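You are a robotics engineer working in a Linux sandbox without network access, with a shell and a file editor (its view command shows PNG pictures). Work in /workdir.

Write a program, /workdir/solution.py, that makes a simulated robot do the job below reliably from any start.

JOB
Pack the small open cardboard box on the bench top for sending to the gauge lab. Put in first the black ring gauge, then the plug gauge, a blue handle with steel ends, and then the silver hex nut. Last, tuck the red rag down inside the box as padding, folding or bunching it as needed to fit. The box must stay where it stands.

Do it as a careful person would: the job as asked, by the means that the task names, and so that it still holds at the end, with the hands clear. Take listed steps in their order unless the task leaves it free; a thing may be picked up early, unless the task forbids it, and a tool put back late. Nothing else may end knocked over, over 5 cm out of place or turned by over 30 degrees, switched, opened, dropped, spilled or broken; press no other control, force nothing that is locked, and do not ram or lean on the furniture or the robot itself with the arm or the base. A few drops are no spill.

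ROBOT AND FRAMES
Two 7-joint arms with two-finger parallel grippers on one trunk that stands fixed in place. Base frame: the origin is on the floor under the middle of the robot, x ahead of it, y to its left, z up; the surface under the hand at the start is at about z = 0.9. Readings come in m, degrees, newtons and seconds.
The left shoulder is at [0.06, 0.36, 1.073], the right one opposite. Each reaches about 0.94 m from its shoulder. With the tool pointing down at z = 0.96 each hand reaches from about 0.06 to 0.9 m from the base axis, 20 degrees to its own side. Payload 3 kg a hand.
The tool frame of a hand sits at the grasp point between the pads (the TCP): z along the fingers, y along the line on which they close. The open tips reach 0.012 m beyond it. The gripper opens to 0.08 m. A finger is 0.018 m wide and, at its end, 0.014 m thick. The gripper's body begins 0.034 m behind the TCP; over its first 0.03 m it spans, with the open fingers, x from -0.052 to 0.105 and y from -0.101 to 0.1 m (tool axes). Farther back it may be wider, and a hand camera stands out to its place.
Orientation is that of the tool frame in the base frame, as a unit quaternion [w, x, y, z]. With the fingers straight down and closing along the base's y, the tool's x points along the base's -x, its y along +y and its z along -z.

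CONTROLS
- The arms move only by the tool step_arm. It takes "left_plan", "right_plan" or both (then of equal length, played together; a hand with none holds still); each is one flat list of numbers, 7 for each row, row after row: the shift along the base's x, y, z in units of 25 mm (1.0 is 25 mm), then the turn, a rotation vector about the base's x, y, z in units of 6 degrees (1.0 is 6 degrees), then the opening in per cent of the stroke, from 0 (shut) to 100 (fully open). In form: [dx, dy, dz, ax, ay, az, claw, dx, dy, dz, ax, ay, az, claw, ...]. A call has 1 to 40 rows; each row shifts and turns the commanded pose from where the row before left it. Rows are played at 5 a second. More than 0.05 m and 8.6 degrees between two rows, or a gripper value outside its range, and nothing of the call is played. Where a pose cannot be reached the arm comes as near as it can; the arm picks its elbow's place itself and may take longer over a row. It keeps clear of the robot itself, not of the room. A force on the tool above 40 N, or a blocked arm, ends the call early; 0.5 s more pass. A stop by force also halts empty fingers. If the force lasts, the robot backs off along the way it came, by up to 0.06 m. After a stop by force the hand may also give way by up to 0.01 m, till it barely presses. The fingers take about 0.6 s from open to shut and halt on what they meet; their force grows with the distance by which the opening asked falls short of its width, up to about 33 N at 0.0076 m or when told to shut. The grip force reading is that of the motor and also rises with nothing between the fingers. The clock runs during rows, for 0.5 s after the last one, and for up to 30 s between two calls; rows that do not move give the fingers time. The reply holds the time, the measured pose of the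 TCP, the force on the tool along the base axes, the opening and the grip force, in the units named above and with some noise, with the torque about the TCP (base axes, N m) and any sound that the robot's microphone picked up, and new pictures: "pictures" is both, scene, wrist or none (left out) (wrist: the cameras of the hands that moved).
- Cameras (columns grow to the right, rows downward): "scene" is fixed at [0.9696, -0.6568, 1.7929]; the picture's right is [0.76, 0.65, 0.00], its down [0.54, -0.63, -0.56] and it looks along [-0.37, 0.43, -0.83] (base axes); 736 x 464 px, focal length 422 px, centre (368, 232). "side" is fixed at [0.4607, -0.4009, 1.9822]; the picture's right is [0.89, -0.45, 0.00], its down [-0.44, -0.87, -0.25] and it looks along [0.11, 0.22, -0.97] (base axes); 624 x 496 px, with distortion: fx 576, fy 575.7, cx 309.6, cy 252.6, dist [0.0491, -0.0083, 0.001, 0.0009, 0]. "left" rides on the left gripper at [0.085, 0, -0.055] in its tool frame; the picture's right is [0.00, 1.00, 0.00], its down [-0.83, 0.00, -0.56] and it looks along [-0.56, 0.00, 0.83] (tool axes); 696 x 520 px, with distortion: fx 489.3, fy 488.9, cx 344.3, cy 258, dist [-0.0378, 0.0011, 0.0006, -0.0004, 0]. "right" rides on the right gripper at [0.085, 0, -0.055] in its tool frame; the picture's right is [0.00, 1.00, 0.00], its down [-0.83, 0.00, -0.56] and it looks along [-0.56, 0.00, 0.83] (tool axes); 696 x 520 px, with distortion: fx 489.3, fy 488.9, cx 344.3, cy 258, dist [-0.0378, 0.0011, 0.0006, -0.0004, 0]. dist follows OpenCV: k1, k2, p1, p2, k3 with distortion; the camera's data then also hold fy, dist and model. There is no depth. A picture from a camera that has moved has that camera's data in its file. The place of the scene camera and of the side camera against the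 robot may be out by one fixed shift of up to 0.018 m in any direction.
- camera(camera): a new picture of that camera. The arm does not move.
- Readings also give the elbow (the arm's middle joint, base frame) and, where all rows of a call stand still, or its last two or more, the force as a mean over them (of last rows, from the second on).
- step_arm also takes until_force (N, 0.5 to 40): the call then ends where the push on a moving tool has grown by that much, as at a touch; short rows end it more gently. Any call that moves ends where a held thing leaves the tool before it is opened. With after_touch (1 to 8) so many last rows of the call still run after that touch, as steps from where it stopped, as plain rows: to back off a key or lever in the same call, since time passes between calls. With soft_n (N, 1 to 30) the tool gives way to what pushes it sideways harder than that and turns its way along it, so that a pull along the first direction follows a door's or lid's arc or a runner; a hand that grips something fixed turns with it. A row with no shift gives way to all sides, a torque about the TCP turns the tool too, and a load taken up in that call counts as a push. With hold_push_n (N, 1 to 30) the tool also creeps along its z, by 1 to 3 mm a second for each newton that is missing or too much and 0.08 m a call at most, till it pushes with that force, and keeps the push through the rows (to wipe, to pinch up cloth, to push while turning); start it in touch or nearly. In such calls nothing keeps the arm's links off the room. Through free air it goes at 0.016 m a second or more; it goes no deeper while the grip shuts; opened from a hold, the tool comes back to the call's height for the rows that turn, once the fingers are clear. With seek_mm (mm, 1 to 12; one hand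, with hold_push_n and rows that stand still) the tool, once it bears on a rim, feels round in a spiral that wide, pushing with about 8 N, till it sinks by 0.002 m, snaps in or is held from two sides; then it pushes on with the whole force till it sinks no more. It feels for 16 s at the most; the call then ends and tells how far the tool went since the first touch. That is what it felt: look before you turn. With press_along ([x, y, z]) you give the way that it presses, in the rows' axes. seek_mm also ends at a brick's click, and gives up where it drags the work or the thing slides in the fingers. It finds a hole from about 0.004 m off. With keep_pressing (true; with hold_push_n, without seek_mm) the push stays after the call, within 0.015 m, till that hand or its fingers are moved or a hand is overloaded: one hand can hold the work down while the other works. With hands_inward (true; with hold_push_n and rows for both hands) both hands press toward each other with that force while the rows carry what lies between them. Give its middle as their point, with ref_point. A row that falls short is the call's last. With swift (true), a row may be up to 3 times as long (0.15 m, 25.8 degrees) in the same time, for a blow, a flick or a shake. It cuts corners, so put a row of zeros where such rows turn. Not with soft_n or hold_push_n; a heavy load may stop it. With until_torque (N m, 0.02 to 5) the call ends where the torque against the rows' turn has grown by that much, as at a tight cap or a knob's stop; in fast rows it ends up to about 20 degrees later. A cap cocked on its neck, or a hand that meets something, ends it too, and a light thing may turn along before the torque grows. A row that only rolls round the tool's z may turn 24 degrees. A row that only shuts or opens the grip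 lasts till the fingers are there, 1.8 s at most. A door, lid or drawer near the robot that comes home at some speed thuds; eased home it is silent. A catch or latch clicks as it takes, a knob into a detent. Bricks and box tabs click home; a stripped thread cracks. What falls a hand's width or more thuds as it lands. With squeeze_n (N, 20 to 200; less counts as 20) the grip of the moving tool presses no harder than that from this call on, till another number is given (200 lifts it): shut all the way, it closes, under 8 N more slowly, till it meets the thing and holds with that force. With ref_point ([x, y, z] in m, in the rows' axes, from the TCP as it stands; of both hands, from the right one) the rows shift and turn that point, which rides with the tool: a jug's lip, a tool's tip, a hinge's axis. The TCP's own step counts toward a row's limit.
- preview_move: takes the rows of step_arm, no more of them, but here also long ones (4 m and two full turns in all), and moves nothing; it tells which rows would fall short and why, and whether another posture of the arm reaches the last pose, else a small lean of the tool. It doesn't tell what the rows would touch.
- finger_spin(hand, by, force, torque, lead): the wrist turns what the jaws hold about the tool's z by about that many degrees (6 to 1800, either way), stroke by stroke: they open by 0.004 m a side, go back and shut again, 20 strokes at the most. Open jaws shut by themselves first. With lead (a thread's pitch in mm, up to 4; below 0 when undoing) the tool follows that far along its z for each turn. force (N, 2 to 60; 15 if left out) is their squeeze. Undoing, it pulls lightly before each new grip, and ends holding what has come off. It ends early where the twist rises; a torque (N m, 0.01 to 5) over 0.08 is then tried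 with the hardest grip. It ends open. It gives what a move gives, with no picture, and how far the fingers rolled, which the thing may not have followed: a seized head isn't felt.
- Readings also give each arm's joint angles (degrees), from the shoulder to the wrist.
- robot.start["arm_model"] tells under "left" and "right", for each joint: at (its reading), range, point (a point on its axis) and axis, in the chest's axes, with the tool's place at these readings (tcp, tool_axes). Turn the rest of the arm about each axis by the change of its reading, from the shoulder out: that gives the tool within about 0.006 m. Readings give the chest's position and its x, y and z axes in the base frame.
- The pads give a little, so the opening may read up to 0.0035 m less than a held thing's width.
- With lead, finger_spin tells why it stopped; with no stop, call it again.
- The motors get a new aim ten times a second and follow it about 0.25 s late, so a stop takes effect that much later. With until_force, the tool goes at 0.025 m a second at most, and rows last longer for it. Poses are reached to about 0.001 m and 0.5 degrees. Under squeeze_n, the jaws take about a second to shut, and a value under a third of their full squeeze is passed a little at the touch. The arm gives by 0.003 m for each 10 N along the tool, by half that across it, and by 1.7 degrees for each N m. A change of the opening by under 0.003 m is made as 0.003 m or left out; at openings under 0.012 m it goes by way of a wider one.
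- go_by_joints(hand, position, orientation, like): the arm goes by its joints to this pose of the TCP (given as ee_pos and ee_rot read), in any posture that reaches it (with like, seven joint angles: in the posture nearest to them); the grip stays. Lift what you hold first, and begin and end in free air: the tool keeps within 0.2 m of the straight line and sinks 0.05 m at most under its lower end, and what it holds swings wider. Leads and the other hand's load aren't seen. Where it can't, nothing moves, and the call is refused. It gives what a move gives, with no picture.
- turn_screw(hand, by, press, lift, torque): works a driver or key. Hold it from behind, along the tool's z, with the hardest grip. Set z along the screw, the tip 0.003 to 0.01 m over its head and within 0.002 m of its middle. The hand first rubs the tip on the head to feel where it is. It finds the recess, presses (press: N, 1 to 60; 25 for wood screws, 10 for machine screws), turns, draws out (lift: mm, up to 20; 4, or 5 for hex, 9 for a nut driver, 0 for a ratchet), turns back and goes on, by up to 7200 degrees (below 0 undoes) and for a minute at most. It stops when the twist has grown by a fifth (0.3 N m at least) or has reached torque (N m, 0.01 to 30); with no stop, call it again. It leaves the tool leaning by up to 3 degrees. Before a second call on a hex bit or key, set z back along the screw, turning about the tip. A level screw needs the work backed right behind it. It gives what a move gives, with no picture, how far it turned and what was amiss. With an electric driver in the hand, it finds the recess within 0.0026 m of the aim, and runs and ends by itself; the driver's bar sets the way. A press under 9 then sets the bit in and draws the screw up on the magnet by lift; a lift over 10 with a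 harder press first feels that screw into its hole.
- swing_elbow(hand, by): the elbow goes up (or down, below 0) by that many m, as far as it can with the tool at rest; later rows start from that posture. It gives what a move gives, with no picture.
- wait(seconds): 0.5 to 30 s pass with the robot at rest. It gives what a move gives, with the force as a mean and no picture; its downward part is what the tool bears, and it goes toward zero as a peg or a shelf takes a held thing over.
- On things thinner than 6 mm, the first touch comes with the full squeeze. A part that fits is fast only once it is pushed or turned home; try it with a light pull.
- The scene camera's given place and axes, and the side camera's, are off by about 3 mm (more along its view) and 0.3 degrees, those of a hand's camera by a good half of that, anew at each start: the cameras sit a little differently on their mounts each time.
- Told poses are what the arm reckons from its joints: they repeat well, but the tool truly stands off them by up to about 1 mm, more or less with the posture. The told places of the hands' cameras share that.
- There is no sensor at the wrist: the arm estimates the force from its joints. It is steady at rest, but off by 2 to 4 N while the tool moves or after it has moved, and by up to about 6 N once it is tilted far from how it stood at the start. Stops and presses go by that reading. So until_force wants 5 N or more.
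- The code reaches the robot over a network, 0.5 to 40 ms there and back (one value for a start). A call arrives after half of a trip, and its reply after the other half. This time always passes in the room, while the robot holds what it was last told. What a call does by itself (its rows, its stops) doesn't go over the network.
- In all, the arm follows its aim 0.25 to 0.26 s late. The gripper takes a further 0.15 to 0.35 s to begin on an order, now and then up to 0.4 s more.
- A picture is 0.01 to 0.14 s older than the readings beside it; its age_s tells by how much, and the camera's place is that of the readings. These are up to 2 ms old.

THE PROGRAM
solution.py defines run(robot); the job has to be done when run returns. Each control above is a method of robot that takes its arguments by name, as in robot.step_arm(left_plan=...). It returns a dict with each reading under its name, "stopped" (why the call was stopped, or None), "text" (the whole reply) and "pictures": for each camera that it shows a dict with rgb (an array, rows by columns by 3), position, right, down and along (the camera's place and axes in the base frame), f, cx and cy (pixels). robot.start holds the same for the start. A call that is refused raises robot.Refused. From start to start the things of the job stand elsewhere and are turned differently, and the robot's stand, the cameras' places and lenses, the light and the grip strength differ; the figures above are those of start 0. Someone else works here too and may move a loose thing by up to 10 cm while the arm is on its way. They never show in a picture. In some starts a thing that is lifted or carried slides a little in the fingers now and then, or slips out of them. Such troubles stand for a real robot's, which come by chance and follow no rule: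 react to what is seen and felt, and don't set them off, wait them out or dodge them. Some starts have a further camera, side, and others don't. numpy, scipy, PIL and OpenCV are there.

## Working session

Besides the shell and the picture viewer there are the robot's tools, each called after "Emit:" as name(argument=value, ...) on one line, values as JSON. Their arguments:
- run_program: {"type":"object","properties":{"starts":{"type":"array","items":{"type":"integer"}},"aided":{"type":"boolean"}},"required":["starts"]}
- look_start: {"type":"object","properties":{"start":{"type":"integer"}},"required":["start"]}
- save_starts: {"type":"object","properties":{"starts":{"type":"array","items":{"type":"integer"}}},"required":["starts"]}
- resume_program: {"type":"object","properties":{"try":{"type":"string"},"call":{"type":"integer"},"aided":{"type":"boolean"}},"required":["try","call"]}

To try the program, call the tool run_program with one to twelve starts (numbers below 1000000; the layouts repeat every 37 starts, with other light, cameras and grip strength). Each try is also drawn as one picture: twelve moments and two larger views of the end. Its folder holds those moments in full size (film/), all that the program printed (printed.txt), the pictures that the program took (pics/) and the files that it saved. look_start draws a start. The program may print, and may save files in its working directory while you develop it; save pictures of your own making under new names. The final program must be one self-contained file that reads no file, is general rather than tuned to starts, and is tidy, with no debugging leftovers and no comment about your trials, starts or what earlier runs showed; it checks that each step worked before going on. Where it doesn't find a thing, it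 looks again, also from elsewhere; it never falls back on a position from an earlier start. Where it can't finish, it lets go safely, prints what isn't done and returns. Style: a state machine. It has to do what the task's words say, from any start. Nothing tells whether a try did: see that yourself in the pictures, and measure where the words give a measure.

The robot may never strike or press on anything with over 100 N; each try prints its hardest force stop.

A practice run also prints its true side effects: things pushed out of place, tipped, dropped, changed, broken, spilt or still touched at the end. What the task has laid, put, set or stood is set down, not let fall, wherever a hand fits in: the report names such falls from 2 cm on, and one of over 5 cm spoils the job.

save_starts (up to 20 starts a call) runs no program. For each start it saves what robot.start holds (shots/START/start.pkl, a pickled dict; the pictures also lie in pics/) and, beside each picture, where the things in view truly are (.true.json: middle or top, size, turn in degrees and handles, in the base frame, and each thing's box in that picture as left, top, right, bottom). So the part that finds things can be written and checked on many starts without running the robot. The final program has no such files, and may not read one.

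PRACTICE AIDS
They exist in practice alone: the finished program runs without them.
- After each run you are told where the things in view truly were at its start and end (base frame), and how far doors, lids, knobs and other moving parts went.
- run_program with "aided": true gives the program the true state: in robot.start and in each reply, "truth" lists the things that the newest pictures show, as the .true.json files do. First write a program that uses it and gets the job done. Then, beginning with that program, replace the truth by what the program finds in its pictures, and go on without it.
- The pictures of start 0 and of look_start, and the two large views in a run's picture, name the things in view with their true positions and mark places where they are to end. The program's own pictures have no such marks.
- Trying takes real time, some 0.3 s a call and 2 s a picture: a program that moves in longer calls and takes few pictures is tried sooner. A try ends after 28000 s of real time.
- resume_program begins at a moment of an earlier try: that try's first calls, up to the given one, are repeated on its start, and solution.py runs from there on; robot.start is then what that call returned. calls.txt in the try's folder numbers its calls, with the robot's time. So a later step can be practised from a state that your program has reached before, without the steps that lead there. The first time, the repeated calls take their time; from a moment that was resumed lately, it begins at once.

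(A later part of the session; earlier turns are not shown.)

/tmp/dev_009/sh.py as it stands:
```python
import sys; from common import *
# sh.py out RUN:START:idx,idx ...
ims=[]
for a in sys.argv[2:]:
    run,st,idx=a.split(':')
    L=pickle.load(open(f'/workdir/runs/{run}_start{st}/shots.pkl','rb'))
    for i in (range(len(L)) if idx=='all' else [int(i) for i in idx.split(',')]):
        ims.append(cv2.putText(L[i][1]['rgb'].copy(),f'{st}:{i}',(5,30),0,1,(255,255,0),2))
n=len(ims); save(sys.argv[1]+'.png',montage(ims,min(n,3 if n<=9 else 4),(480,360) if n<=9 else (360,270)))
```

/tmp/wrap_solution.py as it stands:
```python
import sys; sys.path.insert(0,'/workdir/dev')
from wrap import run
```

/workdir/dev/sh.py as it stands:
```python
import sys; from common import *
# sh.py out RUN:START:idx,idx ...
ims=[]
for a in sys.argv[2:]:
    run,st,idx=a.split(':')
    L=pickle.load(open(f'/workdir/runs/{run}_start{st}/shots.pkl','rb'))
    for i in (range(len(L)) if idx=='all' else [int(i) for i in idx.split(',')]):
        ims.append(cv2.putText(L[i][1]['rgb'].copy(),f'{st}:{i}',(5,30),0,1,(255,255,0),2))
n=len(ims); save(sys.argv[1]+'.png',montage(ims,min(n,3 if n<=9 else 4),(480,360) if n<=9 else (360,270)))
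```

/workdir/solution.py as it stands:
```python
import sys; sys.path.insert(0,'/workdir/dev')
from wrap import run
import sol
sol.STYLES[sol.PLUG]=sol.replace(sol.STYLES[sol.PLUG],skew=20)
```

```bash
cd /workdir/runs; grep -B9 -A12 "not between" 013_start39/log.txt | grep -v " pic " | sed 's/q \[.*el//' | cut -c1-170; grep -h -B3 "no longer" 013_start45/log.txt | cut -c1-120; cp /tmp/wrap_solution.py ../solution.py
```

```text
      see plug gauge 0.85 [ 0.895 -0.046] 89 err [0.8 1.1] -1.1 tilt 0
GRASP ['plug gauge'] cpu 35
      plan_grasp right [0.893, -0.069, 0.923, 68.92, -7.0, 35.0] op 0.06 skew 20.0 c117 gap10.0
    42 123.3 r 1  [0.8656, -0.1141, 0.9959] F [-0.1, -1.0, 0.6] w 0.06  -0.08 
    43 126.0 r 11 {'until_force': 7.0} [0.8817, -0.0864, 0.9518] F [-0.8, -0.7, 3.4] w 0.06  -0.06 
      see plug gauge 0.59 [ 0.895 -0.043] 90 err [1.  4.2] 0.4 tilt 0
    45 128.1 r 8 {'until_force': 7.0} [0.8924, -0.0692, 0.9231] F [-0.1, -2.0, 1.3] w 0.06  -0.05 
    46 129.9 r 3  [0.8935, -0.0705, 0.934] F [-0.2, -2.5, 2.4] w 0.0 d thing left the tool; the commanded pose is now the
plug gauge: it is not between the fingers
RECOVER ['plug gauge'] cpu 35
    47 131.0 r 3  [0.8934, -0.0703, 0.9339] F [-0.3, -2.3, 1.6] w 0.0  -0.05 
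    48 132.5 r 5  [0.8781, -0.0957, 0.9742] F [0.2, -0.5, 0.0] w 0.0  -0.07 
    49 134.4 r 3  [0.8781, -0.0956, 0.9736] F [0.6, 0.2, 0.4] w 0.08  -0.07 
SEARCH ['plug gauge'] cpu 35
    50 137.8 r 14  [0.787, -0.1075, 1.1061] F [1.1, 0.0, 0.0] w 0.08  -0.01 
      TRUTH plug gauge [0.894, -0.047, 0.91] -> [0.906, -0.048, 0.91] -100.0 0  
      see plug gauge 0.94 [ 0.906 -0.045] 78 err [-0.   2.7] -2.0 tilt 0
APPROACH ['plug gauge'] cpu 35
      plan_grasp right [0.899, -0.068, 0.923, 62.993, -7.0, 35.0] op 0.06 skew 15.0 c128 gap10.0
    52 141.6 r 13  [0.8685, -0.1098, 0.9961] F [0.4, -0.6, 1.8] w 0.06  -0.07 
      TRUTH ring gauge [0.82, 0.069, 0.91] -> [0.861, -0.002, 0.91] -5.0 0  
    20 pic 7
      miss ring gauge
ring gauge: it is no longer where it was
```

Emit:
run_program(starts=[9,10,11,12,13,14,15,17,18,19], aided=true)

```text
start 9: the program ran to its end; ended at 272 s after 104 calls; force stops 0; side effects: none; picture: runs/014_start9/film.png
truly, at the start (base frame, m): ring gauge middle [0.713, 0.092, 0.91], turned 51.0 degrees; shipping box middle [0.646, -0.521, 0.935], turned -60.0 degrees; plug gauge middle [0.642, -0.035, 0.91], turned -60.0 degrees; hex nut middle [0.752, -0.014, 0.907], turned 50.0 degrees; shop rag middle [0.682, -0.202, 0.901], its own corners [[0.57, -0.113, 0.901], [0.592, -0.309, 0.901], [0.789, -0.288, 0.901], [0.767, -0.092, 0.901]], 100% lying open; shaft middle [0.632, 0.266, 0.915], turned -91.0 degrees
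truly, at the end (base frame, m): ring gauge middle [0.604, -0.495, 0.914], turned -69.0 degrees; shipping box middle [0.646, -0.521, 0.935], turned -60.0 degrees; plug gauge middle [0.665, -0.566, 0.914], turned -150.0 degrees; hex nut middle [0.658, -0.465, 0.911], turned 30.0 degrees; shop rag middle [0.651, -0.507, 0.924], its own corners [[0.633, -0.599, 0.921], [0.634, -0.492, 0.925], [0.598, -0.45, 0.911], [0.605, -0.541, 0.926]], 39% lying open; shaft middle [0.63, 0.433, 0.915], turned -90.0 degrees; shaft middle [0.629, 0.377, 0.915], turned -90.0 degrees; shaft middle [0.628, 0.323, 0.915], turned -90.0 degrees; parts tray middle [0.63, 0.35, 0.912], turned -90.0 degrees; shaft middle [0.632, 0.266, 0.915], turned -91.0 degrees
truly, parts that move: run-out tester crank turns from 0 (shut) to 360 (open) degrees: 0 at the start, 0 to 0 on the way, 0 at the end; run-out tester front roller turns from 0 (shut) to 360 (open) degrees: 0 at the start, 0 to 0 on the way, 0 at the end; run-out tester dial plunger slides from 0 (shut) to 6 (open) mm: -0 at the start, -0 to -0 on the way, -0 at the end; run-out tester rear roller turns from 0 (shut) to 360 (open) degrees: 0 at the start, 0 to 0 on the way, 0 at the end; crack tester clamp lever turns from 0 (shut) to 60 (open) degrees: 0 at the start, 0 to 0 on the way, 0 at the end; wipes drawer slides from 0 (shut) to 368 (open) mm: -0 at the start, -0 to -0 on the way, -0 at the end; crack tester sprung tail contact slides from 0 (shut) to 7 (open) mm: 0 at the start, 0 to 0 on the way, 0 at the end
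['hex nut: it is no longer where it was'] rag top 0.955 cpu 42

start 10: the program ran to its end; ended at 272 s after 98 calls; force stops 0; side effects: none; picture: runs/014_start10/film.png
truly, at the start (base frame, m): ring gauge middle [0.786, -0.095, 0.91], turned -150.0 degrees; shipping box middle [0.709, -0.627, 0.935], turned 2.0 degrees; plug gauge middle [0.71, 0.117, 0.91], turned 134.0 degrees; hex nut middle [0.792, 0.024, 0.907], turned -105.0 degrees; shop rag middle [0.733, -0.252, 0.901], its own corners [[0.62, -0.163, 0.901], [0.642, -0.359, 0.901], [0.839, -0.338, 0.901], [0.817, -0.142, 0.901]], 100% lying open; shaft middle [0.682, 0.216, 0.915], turned -91.0 degrees; shaft middle [0.678, 0.273, 0.915], turned -90.0 degrees; parts tray middle [0.68, 0.3, 0.912], turned -90.0 degrees; shaft middle [0.679, 0.327, 0.915], turned -90.0 degrees; run-out tester front roller middle [0.95, 0.08, 0.97], turned to 0.0 degrees (shut 0.0, open 360.0); run-out tester crank middle [0.951, -0.079, 0.98], turned to 0.0 degrees (shut 0.0, open 360.0); shaft middle [0.68, 0.383, 0.915], turned -90.0 degrees; run-out tester dial plunger middle [0.998, 0.08, 0.993], slid to -0.0 (shut 0.0, open 0.006); run-out tester rear roller middle [0.99, 0.08, 0.97], turned to 0.0 degrees (shut 0.0, open 360.0)
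truly, at the end (base frame, m): ring gauge middle [0.664, -0.606, 0.914], turned 61.0 degrees; shipping box middle [0.709, -0.627, 0.935], turned 2.0 degrees; plug gauge middle [0.758, -0.618, 0.914], turned 94.0 degrees; hex nut middle [0.681, -0.665, 0.911], turned 152.0 degrees; shop rag middle [0.708, -0.642, 0.923], its own corners [[0.799, -0.581, 0.905], [0.625, -0.585, 0.922], [0.618, -0.648, 0.905], [0.779, -0.6, 0.917]], 50% lying open; shaft middle [0.68, 0.383, 0.915], turned -90.0 degrees; shaft middle [0.679, 0.327, 0.915], turned -90.0 degrees; parts tray middle [0.68, 0.3, 0.912], turned -90.0 degrees; shaft middle [0.678, 0.273, 0.915], turned -90.0 degrees; valve spool middle [0.636, 0.737, 0.935], turned -29.0 degrees; shaft middle [0.682, 0.216, 0.915], turned -91.0 degrees
truly, parts that move: run-out tester front roller turns from 0 (shut) to 360 (open) degrees: 0 at the start, 0 to 0 on the way, 0 at the end; run-out tester crank turns from 0 (shut) to 360 (open) degrees: 0 at the start, 0 to 0 on the way, 0 at the end; run-out tester dial plunger slides from 0 (shut) to 6 (open) mm: -0 at the start, -0 to -0 on the way, -0 at the end; run-out tester rear roller turns from 0 (shut) to 360 (open) degrees: 0 at the start, 0 to 0 on the way, 0 at the end; crack tester clamp lever turns from 0 (shut) to 60 (open) degrees: 0 at the start, 0 to 0 on the way, 0 at the end; wipes drawer slides from 0 (shut) to 368 (open) mm: -0 at the start, -0 to -0 on the way, -0 at the end; roughness tester trace button slides from 0 (shut) to 5 (open) mm: -0 at the start, -0 to -0 on the way, -0 at the end; crack tester bath button slides from 0 (shut) to 5 (open) mm: -0 at the start, -0 to -0 on the way, -0 at the end
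[] rag top 0.955 cpu 43

start 11: the program ran to its end; ended at 260 s after 103 calls; force stops 0; side effects: none; picture: runs/014_start11/film.png
truly, at the start (base frame, m): ring gauge middle [0.627, -0.076, 0.91], turned -76.0 degrees; shipping box middle [0.739, -0.543, 0.935], turned -22.0 degrees; plug gauge middle [0.865, 0.155, 0.91], turned -94.0 degrees; hex nut middle [0.718, 0.113, 0.907], turned -44.0 degrees; shop rag middle [0.783, -0.202, 0.901], its own corners [[0.67, -0.113, 0.901], [0.692, -0.309, 0.901], [0.889, -0.288, 0.901], [0.867, -0.092, 0.901]], 100% lying open; shaft middle [0.732, 0.266, 0.915], turned -91.0 degrees; shaft middle [0.728, 0.323, 0.915], turned -90.0 degrees; parts tray middle [0.73, 0.35, 0.912], turned -90.0 degrees; shaft middle [0.729, 0.377, 0.915], turned -90.0 degrees; shaft middle [0.73, 0.433, 0.915], turned -90.0 degrees; run-out tester front roller middle [1.0, 0.13, 0.97], turned to 0.0 degrees (shut 0.0, open 360.0)
truly, at the end (base frame, m): ring gauge middle [0.69, -0.546, 0.914], turned -88.0 degrees; shipping box middle [0.739, -0.543, 0.935], turned -22.0 degrees; plug gauge middle [0.782, -0.563, 0.914], turned -113.0 degrees; hex nut middle [0.711, 0.111, 0.907], turned -44.0 degrees; shop rag middle [0.783, -0.202, 0.901], its own corners [[0.67, -0.113, 0.901], [0.692, -0.309, 0.901], [0.889, -0.288, 0.901], [0.867, -0.092, 0.901]], 100% lying open; shaft middle [0.73, 0.433, 0.915], turned -90.0 degrees; shaft middle [0.729, 0.377, 0.915], turned -90.0 degrees; shaft middle [0.728, 0.323, 0.915], turned -90.0 degrees; parts tray middle [0.73, 0.35, 0.912], turned -90.0 degrees
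truly, parts that move: run-out tester front roller turns from 0 (shut) to 360 (open) degrees: 0 at the start, 0 to 0 on the way, 0 at the end; run-out tester crank turns from 0 (shut) to 360 (open) degrees: 0 at the start, 0 to 0 on the way, 0 at the end; run-out tester dial plunger slides from 0 (shut) to 6 (open) mm: -0 at the start, -0 to -0 on the way, -0 at the end; run-out tester rear roller turns from 0 (shut) to 360 (open) degrees: 0 at the start, 0 to 0 on the way, 0 at the end; wipes drawer slides from 0 (shut) to 368 (open) mm: -0 at the start, -0 to -0 on the way, -0 at the end; crack tester clamp lever turns from 0 (shut) to 60 (open) degrees: 0 at the start, 0 to 0 on the way, 0 at the end; roughness tester trace button slides from 0 (shut) to 5 (open) mm: -0 at the start, -0 to -0 on the way, -0 at the end; roughness tester power switch turns from 0 (shut) to 70 (open) degrees: 0 at the start, 0 to 0 on the way, 0 at the end
['ring gauge: the right hand was stopped on its way', 'plug gauge: it is no longer where it was', 'hex nut: there is no free way for the right hand', 'hex nut: there is no free way for the right hand', 'hex nut: there is no free way for the right hand', 'hex nut: there is no free way for the right hand'] rag top 0.901 cpu 56

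start 12: the program ran to its end; ended at 304 s after 120 calls; force stops 0; side effects: none; picture: runs/014_start12/film.png
truly, at the start (base frame, m): ring gauge middle [0.673, 0.074, 0.91], turned 111.0 degrees; shipping box middle [0.631, -0.491, 0.935], turned 2.0 degrees; plug gauge middle [0.898, -0.212, 0.91], turned -146.0 degrees; hex nut middle [0.857, 0.063, 0.907], turned 110.0 degrees; shop rag middle [0.733, -0.202, 0.901], its own corners [[0.62, -0.113, 0.901], [0.642, -0.309, 0.901], [0.839, -0.288, 0.901], [0.817, -0.092, 0.901]], 100% lying open; shaft middle [0.682, 0.266, 0.915], turned -91.0 degrees; shaft middle [0.678, 0.323, 0.915], turned -90.0 degrees
truly, at the end (base frame, m): ring gauge middle [0.586, -0.47, 0.914], turned -63.0 degrees; shipping box middle [0.631, -0.491, 0.935], turned 2.0 degrees; plug gauge middle [0.682, -0.492, 0.914], turned -88.0 degrees; hex nut middle [0.598, -0.528, 0.911], turned 92.0 degrees; shop rag middle [0.633, -0.507, 0.924], its own corners [[0.729, -0.458, 0.905], [0.559, -0.449, 0.925], [0.541, -0.51, 0.905], [0.703, -0.462, 0.913]], 49% lying open; shaft middle [0.68, 0.433, 0.915], turned -90.0 degrees; shaft middle [0.679, 0.377, 0.915], turned -90.0 degrees; shaft middle [0.678, 0.323, 0.915], turned -90.0 degrees; parts tray middle [0.68, 0.35, 0.912], turned -90.0 degrees; shaft middle [0.682, 0.266, 0.915], turned -91.0 degrees
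truly, parts that move: run-out tester crank turns from 0 (shut) to 360 (open) degrees: 0 at the start, 0 to 0 on the way, 0 at the end; run-out tester front roller turns from 0 (shut) to 360 (open) degrees: 0 at the start, 0 to 0 on the way, 0 at the end; run-out tester dial plunger slides from 0 (shut) to 6 (open) mm: -0 at the start, -0 to -0 on the way, -0 at the end; run-out tester rear roller turns from 0 (shut) to 360 (open) degrees: 0 at the start, 0 to 0 on the way, 0 at the end; crack tester clamp lever turns from 0 (shut) to 60 (open) degrees: 0 at the start, 0 to 0 on the way, 0 at the end; crack tester sprung tail contact slides from 0 (shut) to 7 (open) mm: 0 at the start, 0 to 0 on the way, 0 at the end; roughness tester trace button slides from 0 (shut) to 5 (open) mm: -0 at the start, -0 to -0 on the way, -0 at the end
['ring gauge: it is no longer where it was'] rag top 0.958 cpu 45

start 13: the program ran to its end; ended at 314 s after 121 calls; force stops 0; side effects: none; picture: runs/014_start13/film.png
truly, at the start (base frame, m): ring gauge middle [0.668, 0.025, 0.91], turned 159.0 degrees; shipping box middle [0.77, -0.46, 0.935], turned 78.0 degrees; plug gauge middle [0.787, 0.049, 0.91], turned -49.0 degrees; hex nut middle [0.862, 0.158, 0.907], turned 36.0 degrees; shop rag middle [0.733, -0.202, 0.901], its own corners [[0.62, -0.113, 0.901], [0.642, -0.309, 0.901], [0.839, -0.288, 0.901], [0.817, -0.092, 0.901]], 100% lying open; shaft middle [0.682, 0.266, 0.915], turned -91.0 degrees; shaft middle [0.678, 0.323, 0.915], turned -90.0 degrees; parts tray middle [0.68, 0.35, 0.912], turned -90.0 degrees; shaft middle [0.679, 0.377, 0.915], turned -90.0 degrees
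truly, at the end (base frame, m): ring gauge middle [0.739, -0.498, 0.914], turned 73.0 degrees; shipping box middle [0.77, -0.46, 0.935], turned 78.0 degrees; plug gauge middle [0.774, -0.411, 0.914], turned 168.0 degrees; hex nut middle [0.796, -0.5, 0.911], turned 114.0 degrees; shop rag middle [0.783, -0.459, 0.923], its own corners [[0.75, -0.355, 0.905], [0.712, -0.524, 0.925], [0.758, -0.543, 0.909], [0.761, -0.384, 0.907]], 46% lying open; shaft middle [0.68, 0.433, 0.915], turned -90.0 degrees; shaft middle [0.679, 0.377, 0.915], turned -90.0 degrees; shaft middle [0.678, 0.323, 0.915], turned -90.0 degrees; parts tray middle [0.68, 0.35, 0.912], turned -90.0 degrees; shaft middle [0.682, 0.266, 0.915], turned -91.0 degrees
truly, parts that move: run-out tester crank turns from 0 (shut) to 360 (open) degrees: 0 at the start, 0 to 0 on the way, 0 at the end; run-out tester front roller turns from 0 (shut) to 360 (open) degrees: 0 at the start, 0 to 0 on the way, 0 at the end; run-out tester dial plunger slides from 0 (shut) to 6 (open) mm: -0 at the start, -0 to -0 on the way, -0 at the end; run-out tester rear roller turns from 0 (shut) to 360 (open) degrees: 0 at the start, 0 to 0 on the way, 0 at the end; wipes drawer slides from 0 (shut) to 368 (open) mm: -0 at the start, -0 to -0 on the way, -0 at the end; crack tester power switch turns from 0 (shut) to 70 (open) degrees: -0 at the start, -0 to -0 on the way, -0 at the end; crack tester bath button slides from 0 (shut) to 5 (open) mm: -0 at the start, -0 to -0 on the way, -0 at the end; crack tester clamp lever turns from 0 (shut) to 60 (open) degrees: 0 at the start, 0 to 0 on the way, 0 at the end
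['hex nut: it is no longer where it was'] rag top 0.956 cpu 43

start 14: the program ran to its end; ended at 303 s after 108 calls; force stops 0; side effects: none; picture: runs/014_start14/film.png
truly, at the start (base frame, m): ring gauge middle [0.651, 0.107, 0.91], turned 97.0 degrees; shipping box middle [0.734, -0.485, 0.935], turned -5.0 degrees; plug gauge middle [0.86, 0.002, 0.91], turned -51.0 degrees; hex nut middle [0.729, -0.036, 0.907], turned -149.0 degrees; shop rag middle [0.733, -0.202, 0.901], its own corners [[0.62, -0.113, 0.901], [0.642, -0.309, 0.901], [0.839, -0.288, 0.901], [0.817, -0.092, 0.901]], 100% lying open
truly, at the end (base frame, m): ring gauge middle [0.775, -0.508, 0.914], turned 99.0 degrees; shipping box middle [0.734, -0.485, 0.935], turned -5.0 degrees; plug gauge middle [0.681, -0.483, 0.914], turned -93.0 degrees; hex nut middle [0.77, -0.45, 0.911], turned 26.0 degrees; shop rag middle [0.736, -0.466, 0.922], its own corners [[0.825, -0.515, 0.907], [0.653, -0.503, 0.905], [0.647, -0.495, 0.905], [0.822, -0.516, 0.927]], 50% lying open; shaft middle [0.68, 0.433, 0.915], turned -90.0 degrees; shaft middle [0.679, 0.377, 0.915], turned -90.0 degrees; shaft middle [0.678, 0.323, 0.915], turned -90.0 degrees; parts tray middle [0.68, 0.35, 0.912], turned -90.0 degrees; shaft middle [0.682, 0.266, 0.915], turned -91.0 degrees
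truly, parts that move: run-out tester crank turns from 0 (shut) to 360 (open) degrees: 0 at the start, 0 to 0 on the way, 0 at the end; run-out tester front roller turns from 0 (shut) to 360 (open) degrees: 0 at the start, 0 to 0 on the way, 0 at the end; run-out tester dial plunger slides from 0 (shut) to 6 (open) mm: -0 at the start, -0 to -0 on the way, -0 at the end; run-out tester rear roller turns from 0 (shut) to 360 (open) degrees: 0 at the start, 0 to 0 on the way, 0 at the end; wipes drawer slides from 0 (shut) to 368 (open) mm: -0 at the start, -0 to -0 on the way, -0 at the end; crack tester sprung tail contact slides from 0 (shut) to 7 (open) mm: 0 at the start, 0 to 0 on the way, 0 at the end; crack tester clamp lever turns from 0 (shut) to 60 (open) degrees: 0 at the start, 0 to 0 on the way, 0 at the end; crack tester tail quill slides from 0 (shut) to 44 (open) mm: 0 at the start, 0 to 0 on the way, 0 at the end
['plug gauge: it is no longer where it was'] rag top 0.951 cpu 43

start 15: the program ran to its end; ended at 262 s after 96 calls; force stops 0; side effects: none; picture: runs/014_start15/film.png
truly, at the start (base frame, m): ring gauge middle [0.862, -0.005, 0.91], turned 34.0 degrees; shipping box middle [0.719, -0.513, 0.935], turned 34.0 degrees; plug gauge middle [0.739, -0.077, 0.91], turned -179.0 degrees; hex nut middle [0.57, 0.147, 0.907], turned 146.0 degrees; shop rag middle [0.733, -0.202, 0.901], its own corners [[0.62, -0.113, 0.901], [0.642, -0.309, 0.901], [0.839, -0.288, 0.901], [0.817, -0.092, 0.901]], 100% lying open; shaft middle [0.682, 0.266, 0.915], turned -91.0 degrees
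truly, at the end (base frame, m): ring gauge middle [0.671, -0.519, 0.914], turned -94.0 degrees; shipping box middle [0.719, -0.513, 0.935], turned 34.0 degrees; plug gauge middle [0.757, -0.481, 0.914], turned 125.0 degrees; hex nut middle [0.711, -0.564, 0.911], turned -175.0 degrees; shop rag middle [0.726, -0.521, 0.923], its own corners [[0.782, -0.427, 0.905], [0.622, -0.521, 0.92], [0.635, -0.558, 0.908], [0.772, -0.442, 0.906]], 56% lying open; shaft middle [0.68, 0.433, 0.915], turned -90.0 degrees; shaft middle [0.679, 0.377, 0.915], turned -90.0 degrees; shaft middle [0.678, 0.323, 0.915], turned -90.0 degrees; parts tray middle [0.68, 0.35, 0.912], turned -90.0 degrees; shaft middle [0.682, 0.266, 0.915], turned -91.0 degrees
truly, parts that move: run-out tester crank turns from 0 (shut) to 360 (open) degrees: 0 at the start, 0 to 0 on the way, 0 at the end; run-out tester front roller turns from 0 (shut) to 360 (open) degrees: 0 at the start, 0 to 0 on the way, 0 at the end; run-out tester dial plunger slides from 0 (shut) to 6 (open) mm: -0 at the start, -0 to -0 on the way, -0 at the end; run-out tester rear roller turns from 0 (shut) to 360 (open) degrees: 0 at the start, 0 to 0 on the way, 0 at the end; wipes drawer slides from 0 (shut) to 368 (open) mm: -0 at the start, -0 to -0 on the way, -0 at the end; crack tester clamp lever turns from 0 (shut) to 60 (open) degrees: 0 at the start, 0 to 0 on the way, 0 at the end; crack tester sprung tail contact slides from 0 (shut) to 7 (open) mm: 0 at the start, 0 to 0 on the way, 0 at the end; crack tester power switch turns from 0 (shut) to 70 (open) degrees: -0 at the start, -0 to -0 on the way, -0 at the end
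[] rag top 0.946 cpu 43

start 17: the program ran to its end; ended at 338 s after 135 calls; force stops 0; side effects: none; picture: runs/014_start17/film.png
truly, at the start (base frame, m): ring gauge middle [0.636, 0.001, 0.91], turned -149.0 degrees; shipping box middle [0.736, -0.458, 0.935], turned 60.0 degrees; plug gauge middle [0.958, -0.154, 0.91], turned -5.0 degrees; hex nut middle [0.851, 0.013, 0.907], turned 125.0 degrees; shop rag middle [0.783, -0.202, 0.901], its own corners [[0.67, -0.113, 0.901], [0.692, -0.309, 0.901], [0.889, -0.288, 0.901], [0.867, -0.092, 0.901]], 100% lying open; shaft middle [0.732, 0.266, 0.915], turned -91.0 degrees; shaft middle [0.728, 0.323, 0.915], turned -90.0 degrees; parts tray middle [0.73, 0.35, 0.912], turned -90.0 degrees; shaft middle [0.729, 0.377, 0.915], turned -90.0 degrees; shaft middle [0.73, 0.433, 0.915], turned -90.0 degrees; run-out tester front roller middle [1.0, 0.13, 0.97], turned to 0.0 degrees (shut 0.0, open 360.0)
truly, at the end (base frame, m): ring gauge middle [0.689, -0.483, 0.914], turned -31.0 degrees; shipping box middle [0.736, -0.458, 0.935], turned 60.0 degrees; plug gauge middle [0.763, -0.418, 0.914], turned -30.0 degrees; hex nut middle [0.745, -0.508, 0.911], turned -150.0 degrees; shop rag middle [0.75, -0.467, 0.926], its own corners [[0.736, -0.363, 0.905], [0.685, -0.531, 0.915], [0.704, -0.549, 0.905], [0.74, -0.379, 0.917]], 45% lying open; shaft middle [0.73, 0.433, 0.915], turned -90.0 degrees; shaft middle [0.729, 0.377, 0.915], turned -90.0 degrees; shaft middle [0.728, 0.323, 0.915], turned -90.0 degrees; parts tray middle [0.73, 0.35, 0.912], turned -90.0 degrees
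truly, parts that move: run-out tester front roller turns from 0 (shut) to 360 (open) degrees: 0 at the start, 0 to 0 on the way, 0 at the end; run-out tester crank turns from 0 (shut) to 360 (open) degrees: 0 at the start, 0 to 0 on the way, 0 at the end; run-out tester dial plunger slides from 0 (shut) to 6 (open) mm: -0 at the start, -0 to -0 on the way, -0 at the end; run-out tester rear roller turns from 0 (shut) to 360 (open) degrees: 0 at the start, 0 to 0 on the way, 0 at the end; wipes drawer slides from 0 (shut) to 368 (open) mm: -0 at the start, -0 to -0 on the way, -0 at the end
['ring gauge: the right hand was stopped on its way', 'plug gauge: the right hand was stopped on its way'] rag top 0.962 cpu 54

start 18: the program ran to its end; ended at 358 s after 149 calls; force stops 0; side effects: none; picture: runs/014_start18/film.png
truly, at the start (base frame, m): ring gauge middle [0.911, -0.037, 0.91], turned 109.0 degrees; shipping box middle [0.66, -0.477, 0.935], turned -171.0 degrees; plug gauge middle [0.766, 0.08, 0.91], turned 33.0 degrees; hex nut middle [0.816, 0.255, 0.907], turned -38.0 degrees; shop rag middle [0.733, -0.152, 0.901], its own corners [[0.62, -0.063, 0.901], [0.642, -0.259, 0.901], [0.839, -0.238, 0.901], [0.817, -0.042, 0.901]], 100% lying open; shaft middle [0.682, 0.316, 0.915], turned -91.0 degrees; shaft middle [0.678, 0.373, 0.915], turned -90.0 degrees; parts tray middle [0.68, 0.4, 0.912], turned -90.0 degrees; shaft middle [0.679, 0.427, 0.915], turned -90.0 degrees; shaft middle [0.68, 0.483, 0.915], turned -90.0 degrees; run-out tester front roller middle [0.95, 0.18, 0.97], turned to 0.0 degrees (shut 0.0, open 360.0); run-out tester dial plunger middle [0.998, 0.18, 0.993], slid to -0.0 (shut 0.0, open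 0.006); run-out tester rear roller middle [0.99, 0.18, 0.97], turned to 0.0 degrees (shut 0.0, open 360.0)
truly, at the end (base frame, m): ring gauge middle [0.616, -0.462, 0.914], turned -32.0 degrees; shipping box middle [0.66, -0.477, 0.935], turned -171.0 degrees; plug gauge middle [0.71, -0.462, 0.914], turned 98.0 degrees; hex nut middle [0.633, -0.517, 0.911], turned -21.0 degrees; shop rag middle [0.666, -0.497, 0.924], its own corners [[0.747, -0.422, 0.905], [0.573, -0.474, 0.921], [0.573, -0.509, 0.905], [0.727, -0.439, 0.918]], 50% lying open; shaft middle [0.679, 0.427, 0.915], turned -90.0 degrees; shaft middle [0.68, 0.483, 0.915], turned -90.0 degrees; shaft middle [0.678, 0.373, 0.915], turned -90.0 degrees; parts tray middle [0.68, 0.4, 0.912], turned -90.0 degrees; shaft middle [0.682, 0.316, 0.915], turned -91.0 degrees
truly, parts that move: run-out tester front roller turns from 0 (shut) to 360 (open) degrees: 0 at the start, 0 to 0 on the way, 0 at the end; run-out tester dial plunger slides from 0 (shut) to 6 (open) mm: -0 at the start, -0 to -0 on the way, -0 at the end; run-out tester rear roller turns from 0 (shut) to 360 (open) degrees: 0 at the start, 0 to 0 on the way, 0 at the end; run-out tester crank turns from 0 (shut) to 360 (open) degrees: 0 at the start, 0 to 0 on the way, 0 at the end; wipes drawer slides from 0 (shut) to 368 (open) mm: -0 at the start, -0 to -0 on the way, -0 at the end; crack tester sprung tail contact slides from 0 (shut) to 7 (open) mm: 0 at the start, 0 to 0 on the way, 0 at the end; crack tester tail quill slides from 0 (shut) to 44 (open) mm: 0 at the start, 0 to 0 on the way, 0 at the end; crack tester power switch turns from 0 (shut) to 70 (open) degrees: -0 at the start, -0 to -0 on the way, -0 at the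 end
['plug gauge: it is not between the fingers', 'plug gauge: the right hand was stopped on its way'] rag top 0.959 cpu 48

start 19: the program ran to its end; ended at 356 s after 137 calls; force stops 0; side effects: none; picture: runs/014_start19/film.png
truly, at the start (base frame, m): ring gauge middle [0.73, 0.17, 0.91], turned -120.0 degrees; shipping box middle [0.701, -0.443, 0.935], turned -126.0 degrees; plug gauge middle [0.809, 0.095, 0.91], turned -87.0 degrees; hex nut middle [0.596, 0.179, 0.907], turned -116.0 degrees; shop rag middle [0.732, -0.152, 0.901], its own corners [[0.62, -0.063, 0.901], [0.642, -0.259, 0.901], [0.839, -0.238, 0.901], [0.817, -0.042, 0.901]], 100% lying open; shaft middle [0.682, 0.316, 0.915], turned -91.0 degrees; shaft middle [0.678, 0.373, 0.915], turned -90.0 degrees; parts tray middle [0.68, 0.4, 0.912], turned -90.0 degrees; shaft middle [0.679, 0.427, 0.915], turned -90.0 degrees; shaft middle [0.68, 0.483, 0.915], turned -90.0 degrees
truly, at the end (base frame, m): ring gauge middle [0.703, -0.392, 0.914], turned 8.0 degrees; shipping box middle [0.701, -0.443, 0.935], turned -126.0 degrees; plug gauge middle [0.668, -0.48, 0.914], turned 143.0 degrees; hex nut middle [0.747, -0.428, 0.911], turned -39.0 degrees; shop rag middle [0.711, -0.449, 0.925], its own corners [[0.729, -0.34, 0.913], [0.61, -0.484, 0.911], [0.703, -0.524, 0.915], [0.726, -0.359, 0.922]], 57% lying open; shaft middle [0.679, 0.427, 0.915], turned -90.0 degrees; shaft middle [0.68, 0.483, 0.915], turned -90.0 degrees; shaft middle [0.678, 0.373, 0.915], turned -90.0 degrees; parts tray middle [0.68, 0.4, 0.912], turned -90.0 degrees; shaft middle [0.682, 0.316, 0.915], turned -91.0 degrees; pen middle [0.642, -0.7, 0.905], turned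 -90.0 degrees
truly, parts that move: run-out tester crank turns from 0 (shut) to 360 (open) degrees: 0 at the start, 0 to 0 on the way, 0 at the end; run-out tester front roller turns from 0 (shut) to 360 (open) degrees: 0 at the start, 0 to 0 on the way, 0 at the end; run-out tester rear roller turns from 0 (shut) to 360 (open) degrees: 0 at the start, 0 to 0 on the way, 0 at the end; run-out tester dial plunger slides from 0 (shut) to 6 (open) mm: -0 at the start, -0 to -0 on the way, -0 at the end; wipes drawer slides from 0 (shut) to 368 (open) mm: -0 at the start, -0 to -0 on the way, -0 at the end
['ring gauge: it is no longer where it was', 'ring gauge: it is not between the fingers'] rag top 0.945 cpu 46
```

```bash
cd /workdir/runs; grep -m1 -B14 -A7 "no free way" 014_start11/log.txt | grep -v " pic " | cut -c1-170; tail -12 014_start11/log.txt | cut -c1-120; echo; grep -B4 "not between" 014_start1[89]/log.txt | sed 's/q \[.*el//' | cut -c1-190; grep -h "TRUTH box\|on rim [1-9]" 014*/log.txt; grep -h "rag change" 014*/log.txt | cut -c12-17 | paste -sd' '; for f in 014*/log.txt; do echo $f $(grep -o " el [-0-9.]*" $f | awk '{a=$2<0?-$2:$2; if(a>m)m=a} END{print m}') $(grep -c "miss" $f) $(grep -c "stopped.*force" $f); done | cut -c5-12,20- | paste -sd';'
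```

```text
    85 211.3 r 35  [0.7005, 0.1076, 1.0036] F [0.5, -0.9, 1.1] w 0.0539 q [18, 49, 31, 63, -30, 66, -147] el -0.05 
      see hex nut 0.74 [0.718 0.112] 16 err [ 0.  -1.5] 0.0 tilt 0
GRASP ['hex nut'] cpu 37
      plan_grasp right [0.718, 0.112, 0.916, 196.0, 0.0, -10.0] op 0.054 skew 0.0 c-0 gap10.0
    87 212.1 r 1  [0.7035, 0.1074, 1.0051] F [0.5, 0.1, 1.0] w 0.0539 q [18, 50, 31, 61, -30, 66, -148] el -0.05 
    88 214.8 r 11 {'until_force': 7.0} [0.7116, 0.1094, 0.951] F [0.4, 1.7, -0.2] w 0.0539 q [20, 54, 29, 60, -31, 62, -147] el -0.04 
      see hex nut 0.65 [0.72  0.112] 16 err [ 1.5 -1. ] 0.0 tilt 0
    90 216.9 r 8 {'until_force': 7.0} [0.719, 0.1116, 0.9166] F [-0.4, -1.3, 0.2] w 0.0539 q [20, 58, 29, 58, -32, 60, -147] el -0.04 
    91 218.4 r 3  [0.7183, 0.1117, 0.9166] F [0.2, -1.2, -0.2] w 0.0299 q [20, 58, 29, 58, -32, 60, -147] el -0.04 
    92 219.7 r 4  [0.7128, 0.1092, 0.9503] F [0.0, -0.7, -1.4] w 0.0299 q [19, 55, 30, 60, -31, 62, -147] el -0.05 
CARRY ['hex nut'] cpu 37
      plan_stow right [0.73, -0.509, 0.924, -113.2, -15.0, -10.0] op 0.042 skew 0.0 c32 gap7.8
hex nut: there is no free way for the right hand
RECOVER ['hex nut'] cpu 40
    93 223.5 r 3  [0.7126, 0.1096, 0.9504] F [0.1, -0.7, -1.3] w 0.0299 q [19, 55, 30, 60, -31, 62, -147] el -0.05 
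CARRY ['hex nut'] cpu 40
      plan_stow right [0.73, -0.509, 0.924, -113.2, -15.0, -10.0] op 0.042 skew 0.0 c32 gap7.8
hex nut: there is no free way for the right hand
RECOVER ['hex nut'] cpu 43
    94 227.5 r 3  [0.7126, 0.1096, 0.9504] F [-0.1, -0.7, -1.4] w 0.0299 q [19, 55, 30, 60, -31, 62, -147] el -0.05 
RECOVER ['hex nut'] cpu 54
    98 242.9 r 3  [0.7126, 0.1096, 0.9504] F [0.0, -0.6, -1.3] w 0.0299 q [19, 55, 30, 60, -31, 62, -147] el -0.05 
CARRY ['hex nut'] cpu 54
      plan_stow right [0.73, -0.509, 0.924, -113.2, -15.0, -10.0] op 0.042 skew 0.0 c32 gap7.8
hex nut: there is no free way for the right hand
FINISH ['hex nut'] cpu 56
not packed: hex nut, rag
    99 247.7 r 8 {'until_force': 7.0} [0.7124, 0.1098, 0.9166] F [0.3, 0.8, 2.1] w 0.0299 q [19, 57, 29, 62, -32, 59, -1
    100 249.2 r 3  [0.7123, 0.1096, 0.9157] F [0.4, 0.3, 0.4] w 0.0418 q [19, 57, 29, 62, -32, 59, -146] el -0.05 
    101 250.8 r 5  [0.7038, 0.1075, 0.9651] F [0.9, 1.0, 0.3] w 0.0418 q [18, 52, 30, 64, -30, 62, -147] el -0.05 
    102 252.2 r 3  [0.7039, 0.1075, 0.9648] F [0.5, 1.3, 0.4] w 0.0799 q [18, 52, 30, 64, -30, 62, -147] el -0.05 
    103 260.0 r 36  [0.4493, -0.4504, 1.2195] F [-2.2, -0.1, 0.3] w 0.0799 q [-22, -29, 6, 125, 4, 84, -17] el 0.02 

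014_start18/log.txt-    50 133.9 r 8 {'until_force': 7.0} [0.7619, 0.0764, 0.9176] F [-1.8, 0.8, -0.1] w 0.046  -0.05 
014_start18/log.txt-    51 135.6 r 3  [0.7624, 0.0761, 0.9177] F [-1.1, 0.6, -0.4] w 0.0209  -0.05 
014_start18/log.txt-    52 137.1 r 4  [0.7546, 0.0717, 0.9504] F [-0.5, 0.1, -1.1] w 0.0 d thing left the tool; the commanded pose is now the
014_start18/log.txt-CARRY ['plug gauge'] cpu 30
014_start18/log.txt:plug gauge: it is not between the fingers
--
014_start19/log.txt-    35 104.3 r 35  [0.7036, -0.396, 1.0173] F [3.4, -0.6, 0.8] w 0.0  0.00 
014_start19/log.txt-      TRUTH ring gauge [0.746, 0.079, 0.91] -> [0.742, 0.079, 0.91] -121.0 0  
014_start19/log.txt-    36 pic 11
014_start19/log.txt-SET_DOWN ['ring gauge'] cpu 29
014_start19/log.txt:ring gauge: it is not between the fingers
0.0138 0.0145 0.0061 0.0076 0.0139 0.0194 0.0168 0.0112 0.0112
start10/ 0.05 0 1;start11/ 0.05 1 0;start12/ 0.07 1 1;start13/ 0.05 1 1;start14/ 0.08 1 1;start15/ 0.07 0 1;start17/ 0.05 0 1;start18/ 0.06 0 1;start19/ 0.11 3 1;start9/l0.08 1 1
```

```bash
cd /workdir/dev; python sh.py a 014:17:-3,-2,-1 014:18:-3,-1 014:12:-3 010:2:-3 010:16:-3 014:9:-3
```

```text
(no output)
```

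View /workdir/view/a.png

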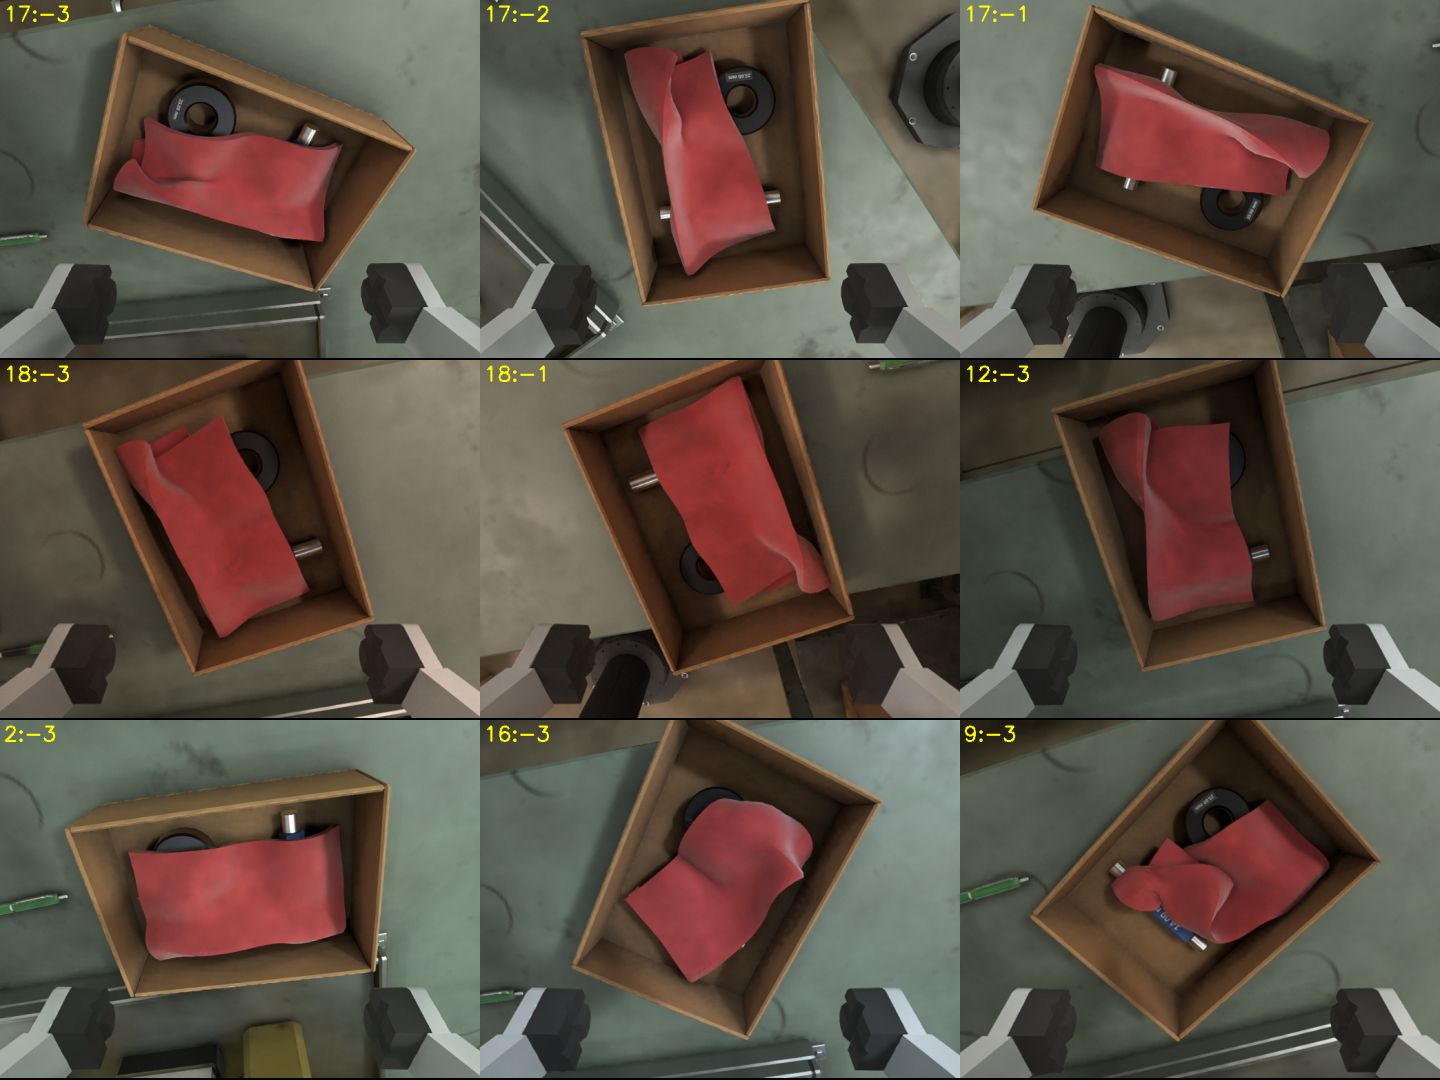

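```bash
cd /workdir/runs; for f in 01[034]*/log.txt; do awk -v f=$f '/left the tool|not between/{s=1; if($0~/left the tool/) p=$5 $6 $7 " " $4} s&&/TRUTH (ring|plug|hex)/{print f,p,$0; s=0} /PINCH/{r=1} !r&&/TRUTH rag/{print f,$0}' $f; done | tr -s ' ' | cut -c5-150
```

```text
start8/log.txt [0.6805,-0.0032,0.9502] 28 TRUTH ring gauge [0.68, -0.001, 0.91] -> [0.725, -0.514, 1.01] -9.0 14 
start39/log.txt [0.8935,-0.0705,0.934] 3 TRUTH plug gauge [0.894, -0.047, 0.91] -> [0.906, -0.048, 0.91] -100.0 0 
start11/log.txt [0.6412,-0.1792,0.967] 27 TRUTH ring gauge [0.627, -0.076, 0.91] -> [0.63, -0.129, 0.91] -85.0 0 
start15/log.txt TRUTH rag [0.733, -0.202, 0.901] -> [0.733, -0.19, 0.901] None None 0.901 
start17/log.txt [0.6758,-0.3102,1.0139] 27 TRUTH ring gauge [0.636, 0.001, 0.91] -> [0.685, -0.289, 0.911] 158.0 2 
start17/log.txt [0.7301,-0.116,0.9645] 21 TRUTH plug gauge [0.729, -0.056, 0.91] -> [0.729, -0.07, 0.91] -4.0 120 
start17/log.txt TRUTH rag [0.783, -0.202, 0.901] -> [0.78, -0.192, 0.901] None None 0.901 
start18/log.txt [0.7546,0.0717,0.9504] 4 TRUTH plug gauge [0.766, 0.08, 0.91] -> [0.77, 0.049, 0.91] 48.0 180 
start18/log.txt [0.669,0.0197,0.9505] 27 TRUTH plug gauge [0.673, 0.023, 0.91] -> [0.64, 0.047, 0.91] 50.0 0 
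start19/log.txt [0.74,0.0795,0.9511] 4 TRUTH ring gauge [0.746, 0.079, 0.91] -> [0.742, 0.079, 0.91] -121.0 0 
start19/log.txt [0.74,0.0795,0.9511] 4 TRUTH ring gauge [0.742, 0.079, 0.91] -> [0.704, -0.396, 1.013] 2.0 17 
```

```bash
cd /workdir/runs; for s in 15 17; do grep -B13 -m1 "TRUTH rag" 014_start$s/log.txt | grep -v " pic " | sed 's/q \[.*el//' | cut -c1-140; done; cd ../dev; python sh.py a 014:15:$(grep -A1 -m1 "TRUTH rag" ../runs/014_start15/log.txt | tail -1 | awk '{print $3-1","$3}') 014:17:$(grep -A1 -m1 "TRUTH rag" ../runs/014_start17/log.txt | tail -1 | awk '{print $3-1}')
```

```text
GRASP ['plug gauge'] cpu 32
      plan_grasp right [0.744, -0.077, 0.915, 0.791, 0.0, 0.0] op 0.046 skew 0.0 c-11 gap10.0
    47 129.6 r 1  [0.7435, -0.0776, 1.0053] F [1.2, 0.2, 0.6] w 0.0459  -0.01 
    48 132.7 r 12 {'until_force': 7.0} [0.7437, -0.0777, 0.9501] F [1.6, -0.6, 1.4] w 0.0459  -0.01 
      see plug gauge 0.89 [ 0.744 -0.077] 0 err [5.2 0.1] -1.0 tilt 0
    50 134.8 r 8 {'until_force': 7.0} [0.7437, -0.0777, 0.9152] F [-0.5, -0.1, 1.0] w 0.0459  -0.01 
    51 136.3 r 3  [0.7438, -0.0777, 0.9149] F [-0.3, -0.1, 1.0] w 0.0208  -0.01 
    52 137.7 r 4  [0.7441, -0.0771, 0.95] F [0.9, 0.0, -0.4] w 0.0208  -0.01 
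CARRY ['plug gauge'] cpu 32
      plan_stow right [0.755, -0.488, 0.928, -56.4, 15.0, 0.0] op 0.033 skew 0.0 c26 gap7.8
    53 145.7 r 23  [0.7542, -0.489, 1.0159] F [0.8, -1.1, -0.6] w 0.0208  0.00 
      TRUTH plug gauge [0.739, -0.077, 0.91] -> [0.752, -0.484, 1.011] 123.0 15  
      TRUTH rag [0.733, -0.202, 0.901] -> [0.733, -0.19, 0.901] None None 0.901 
GRASP ['plug gauge'] cpu 43
      plan_grasp right [0.725, -0.071, 0.915, -3.284, 0.0, 0.0] op 0.046 skew 0.0 c-11 gap10.0
    73 185.6 r 1  [0.7248, -0.0698, 1.0053] F [-0.2, -0.4, 0.6] w 0.0457  -0.01 
    74 188.5 r 12 {'until_force': 7.0} [0.7253, -0.0715, 0.9497] F [-0.4, 0.2, 1.4] w 0.0457  -0.01 
      see plug gauge 0.94 [ 0.725 -0.07 ] 177 err [-3.7 -0.2] 1.0 tilt 120
    76 190.5 r 7 {'until_force': 7.0} [0.7255, -0.0712, 0.915] F [0.1, -1.1, 1.5] w 0.0457  -0.01 
    77 192.1 r 3  [0.7254, -0.0714, 0.9151] F [0.1, -1.4, 0.9] w 0.0205  -0.01 
    78 193.4 r 4  [0.7251, -0.0705, 0.9497] F [-0.1, 0.0, -0.8] w 0.0205  -0.01 
CARRY ['plug gauge'] cpu 43
      plan_stow right [0.758, -0.42, 0.928, -30.0, 15.0, 0.0] op 0.033 skew 0.0 c26 gap7.8
    79 200.8 r 20  [0.7577, -0.4198, 1.0162] F [-0.3, -1.3, 1.0] w 0.0205  -0.01 
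      TRUTH plug gauge [0.729, -0.07, 0.91] -> [0.762, -0.42, 1.011] -30.0 105  
      TRUTH rag [0.783, -0.202, 0.901] -> [0.78, -0.192, 0.901] None None 0.901 
```

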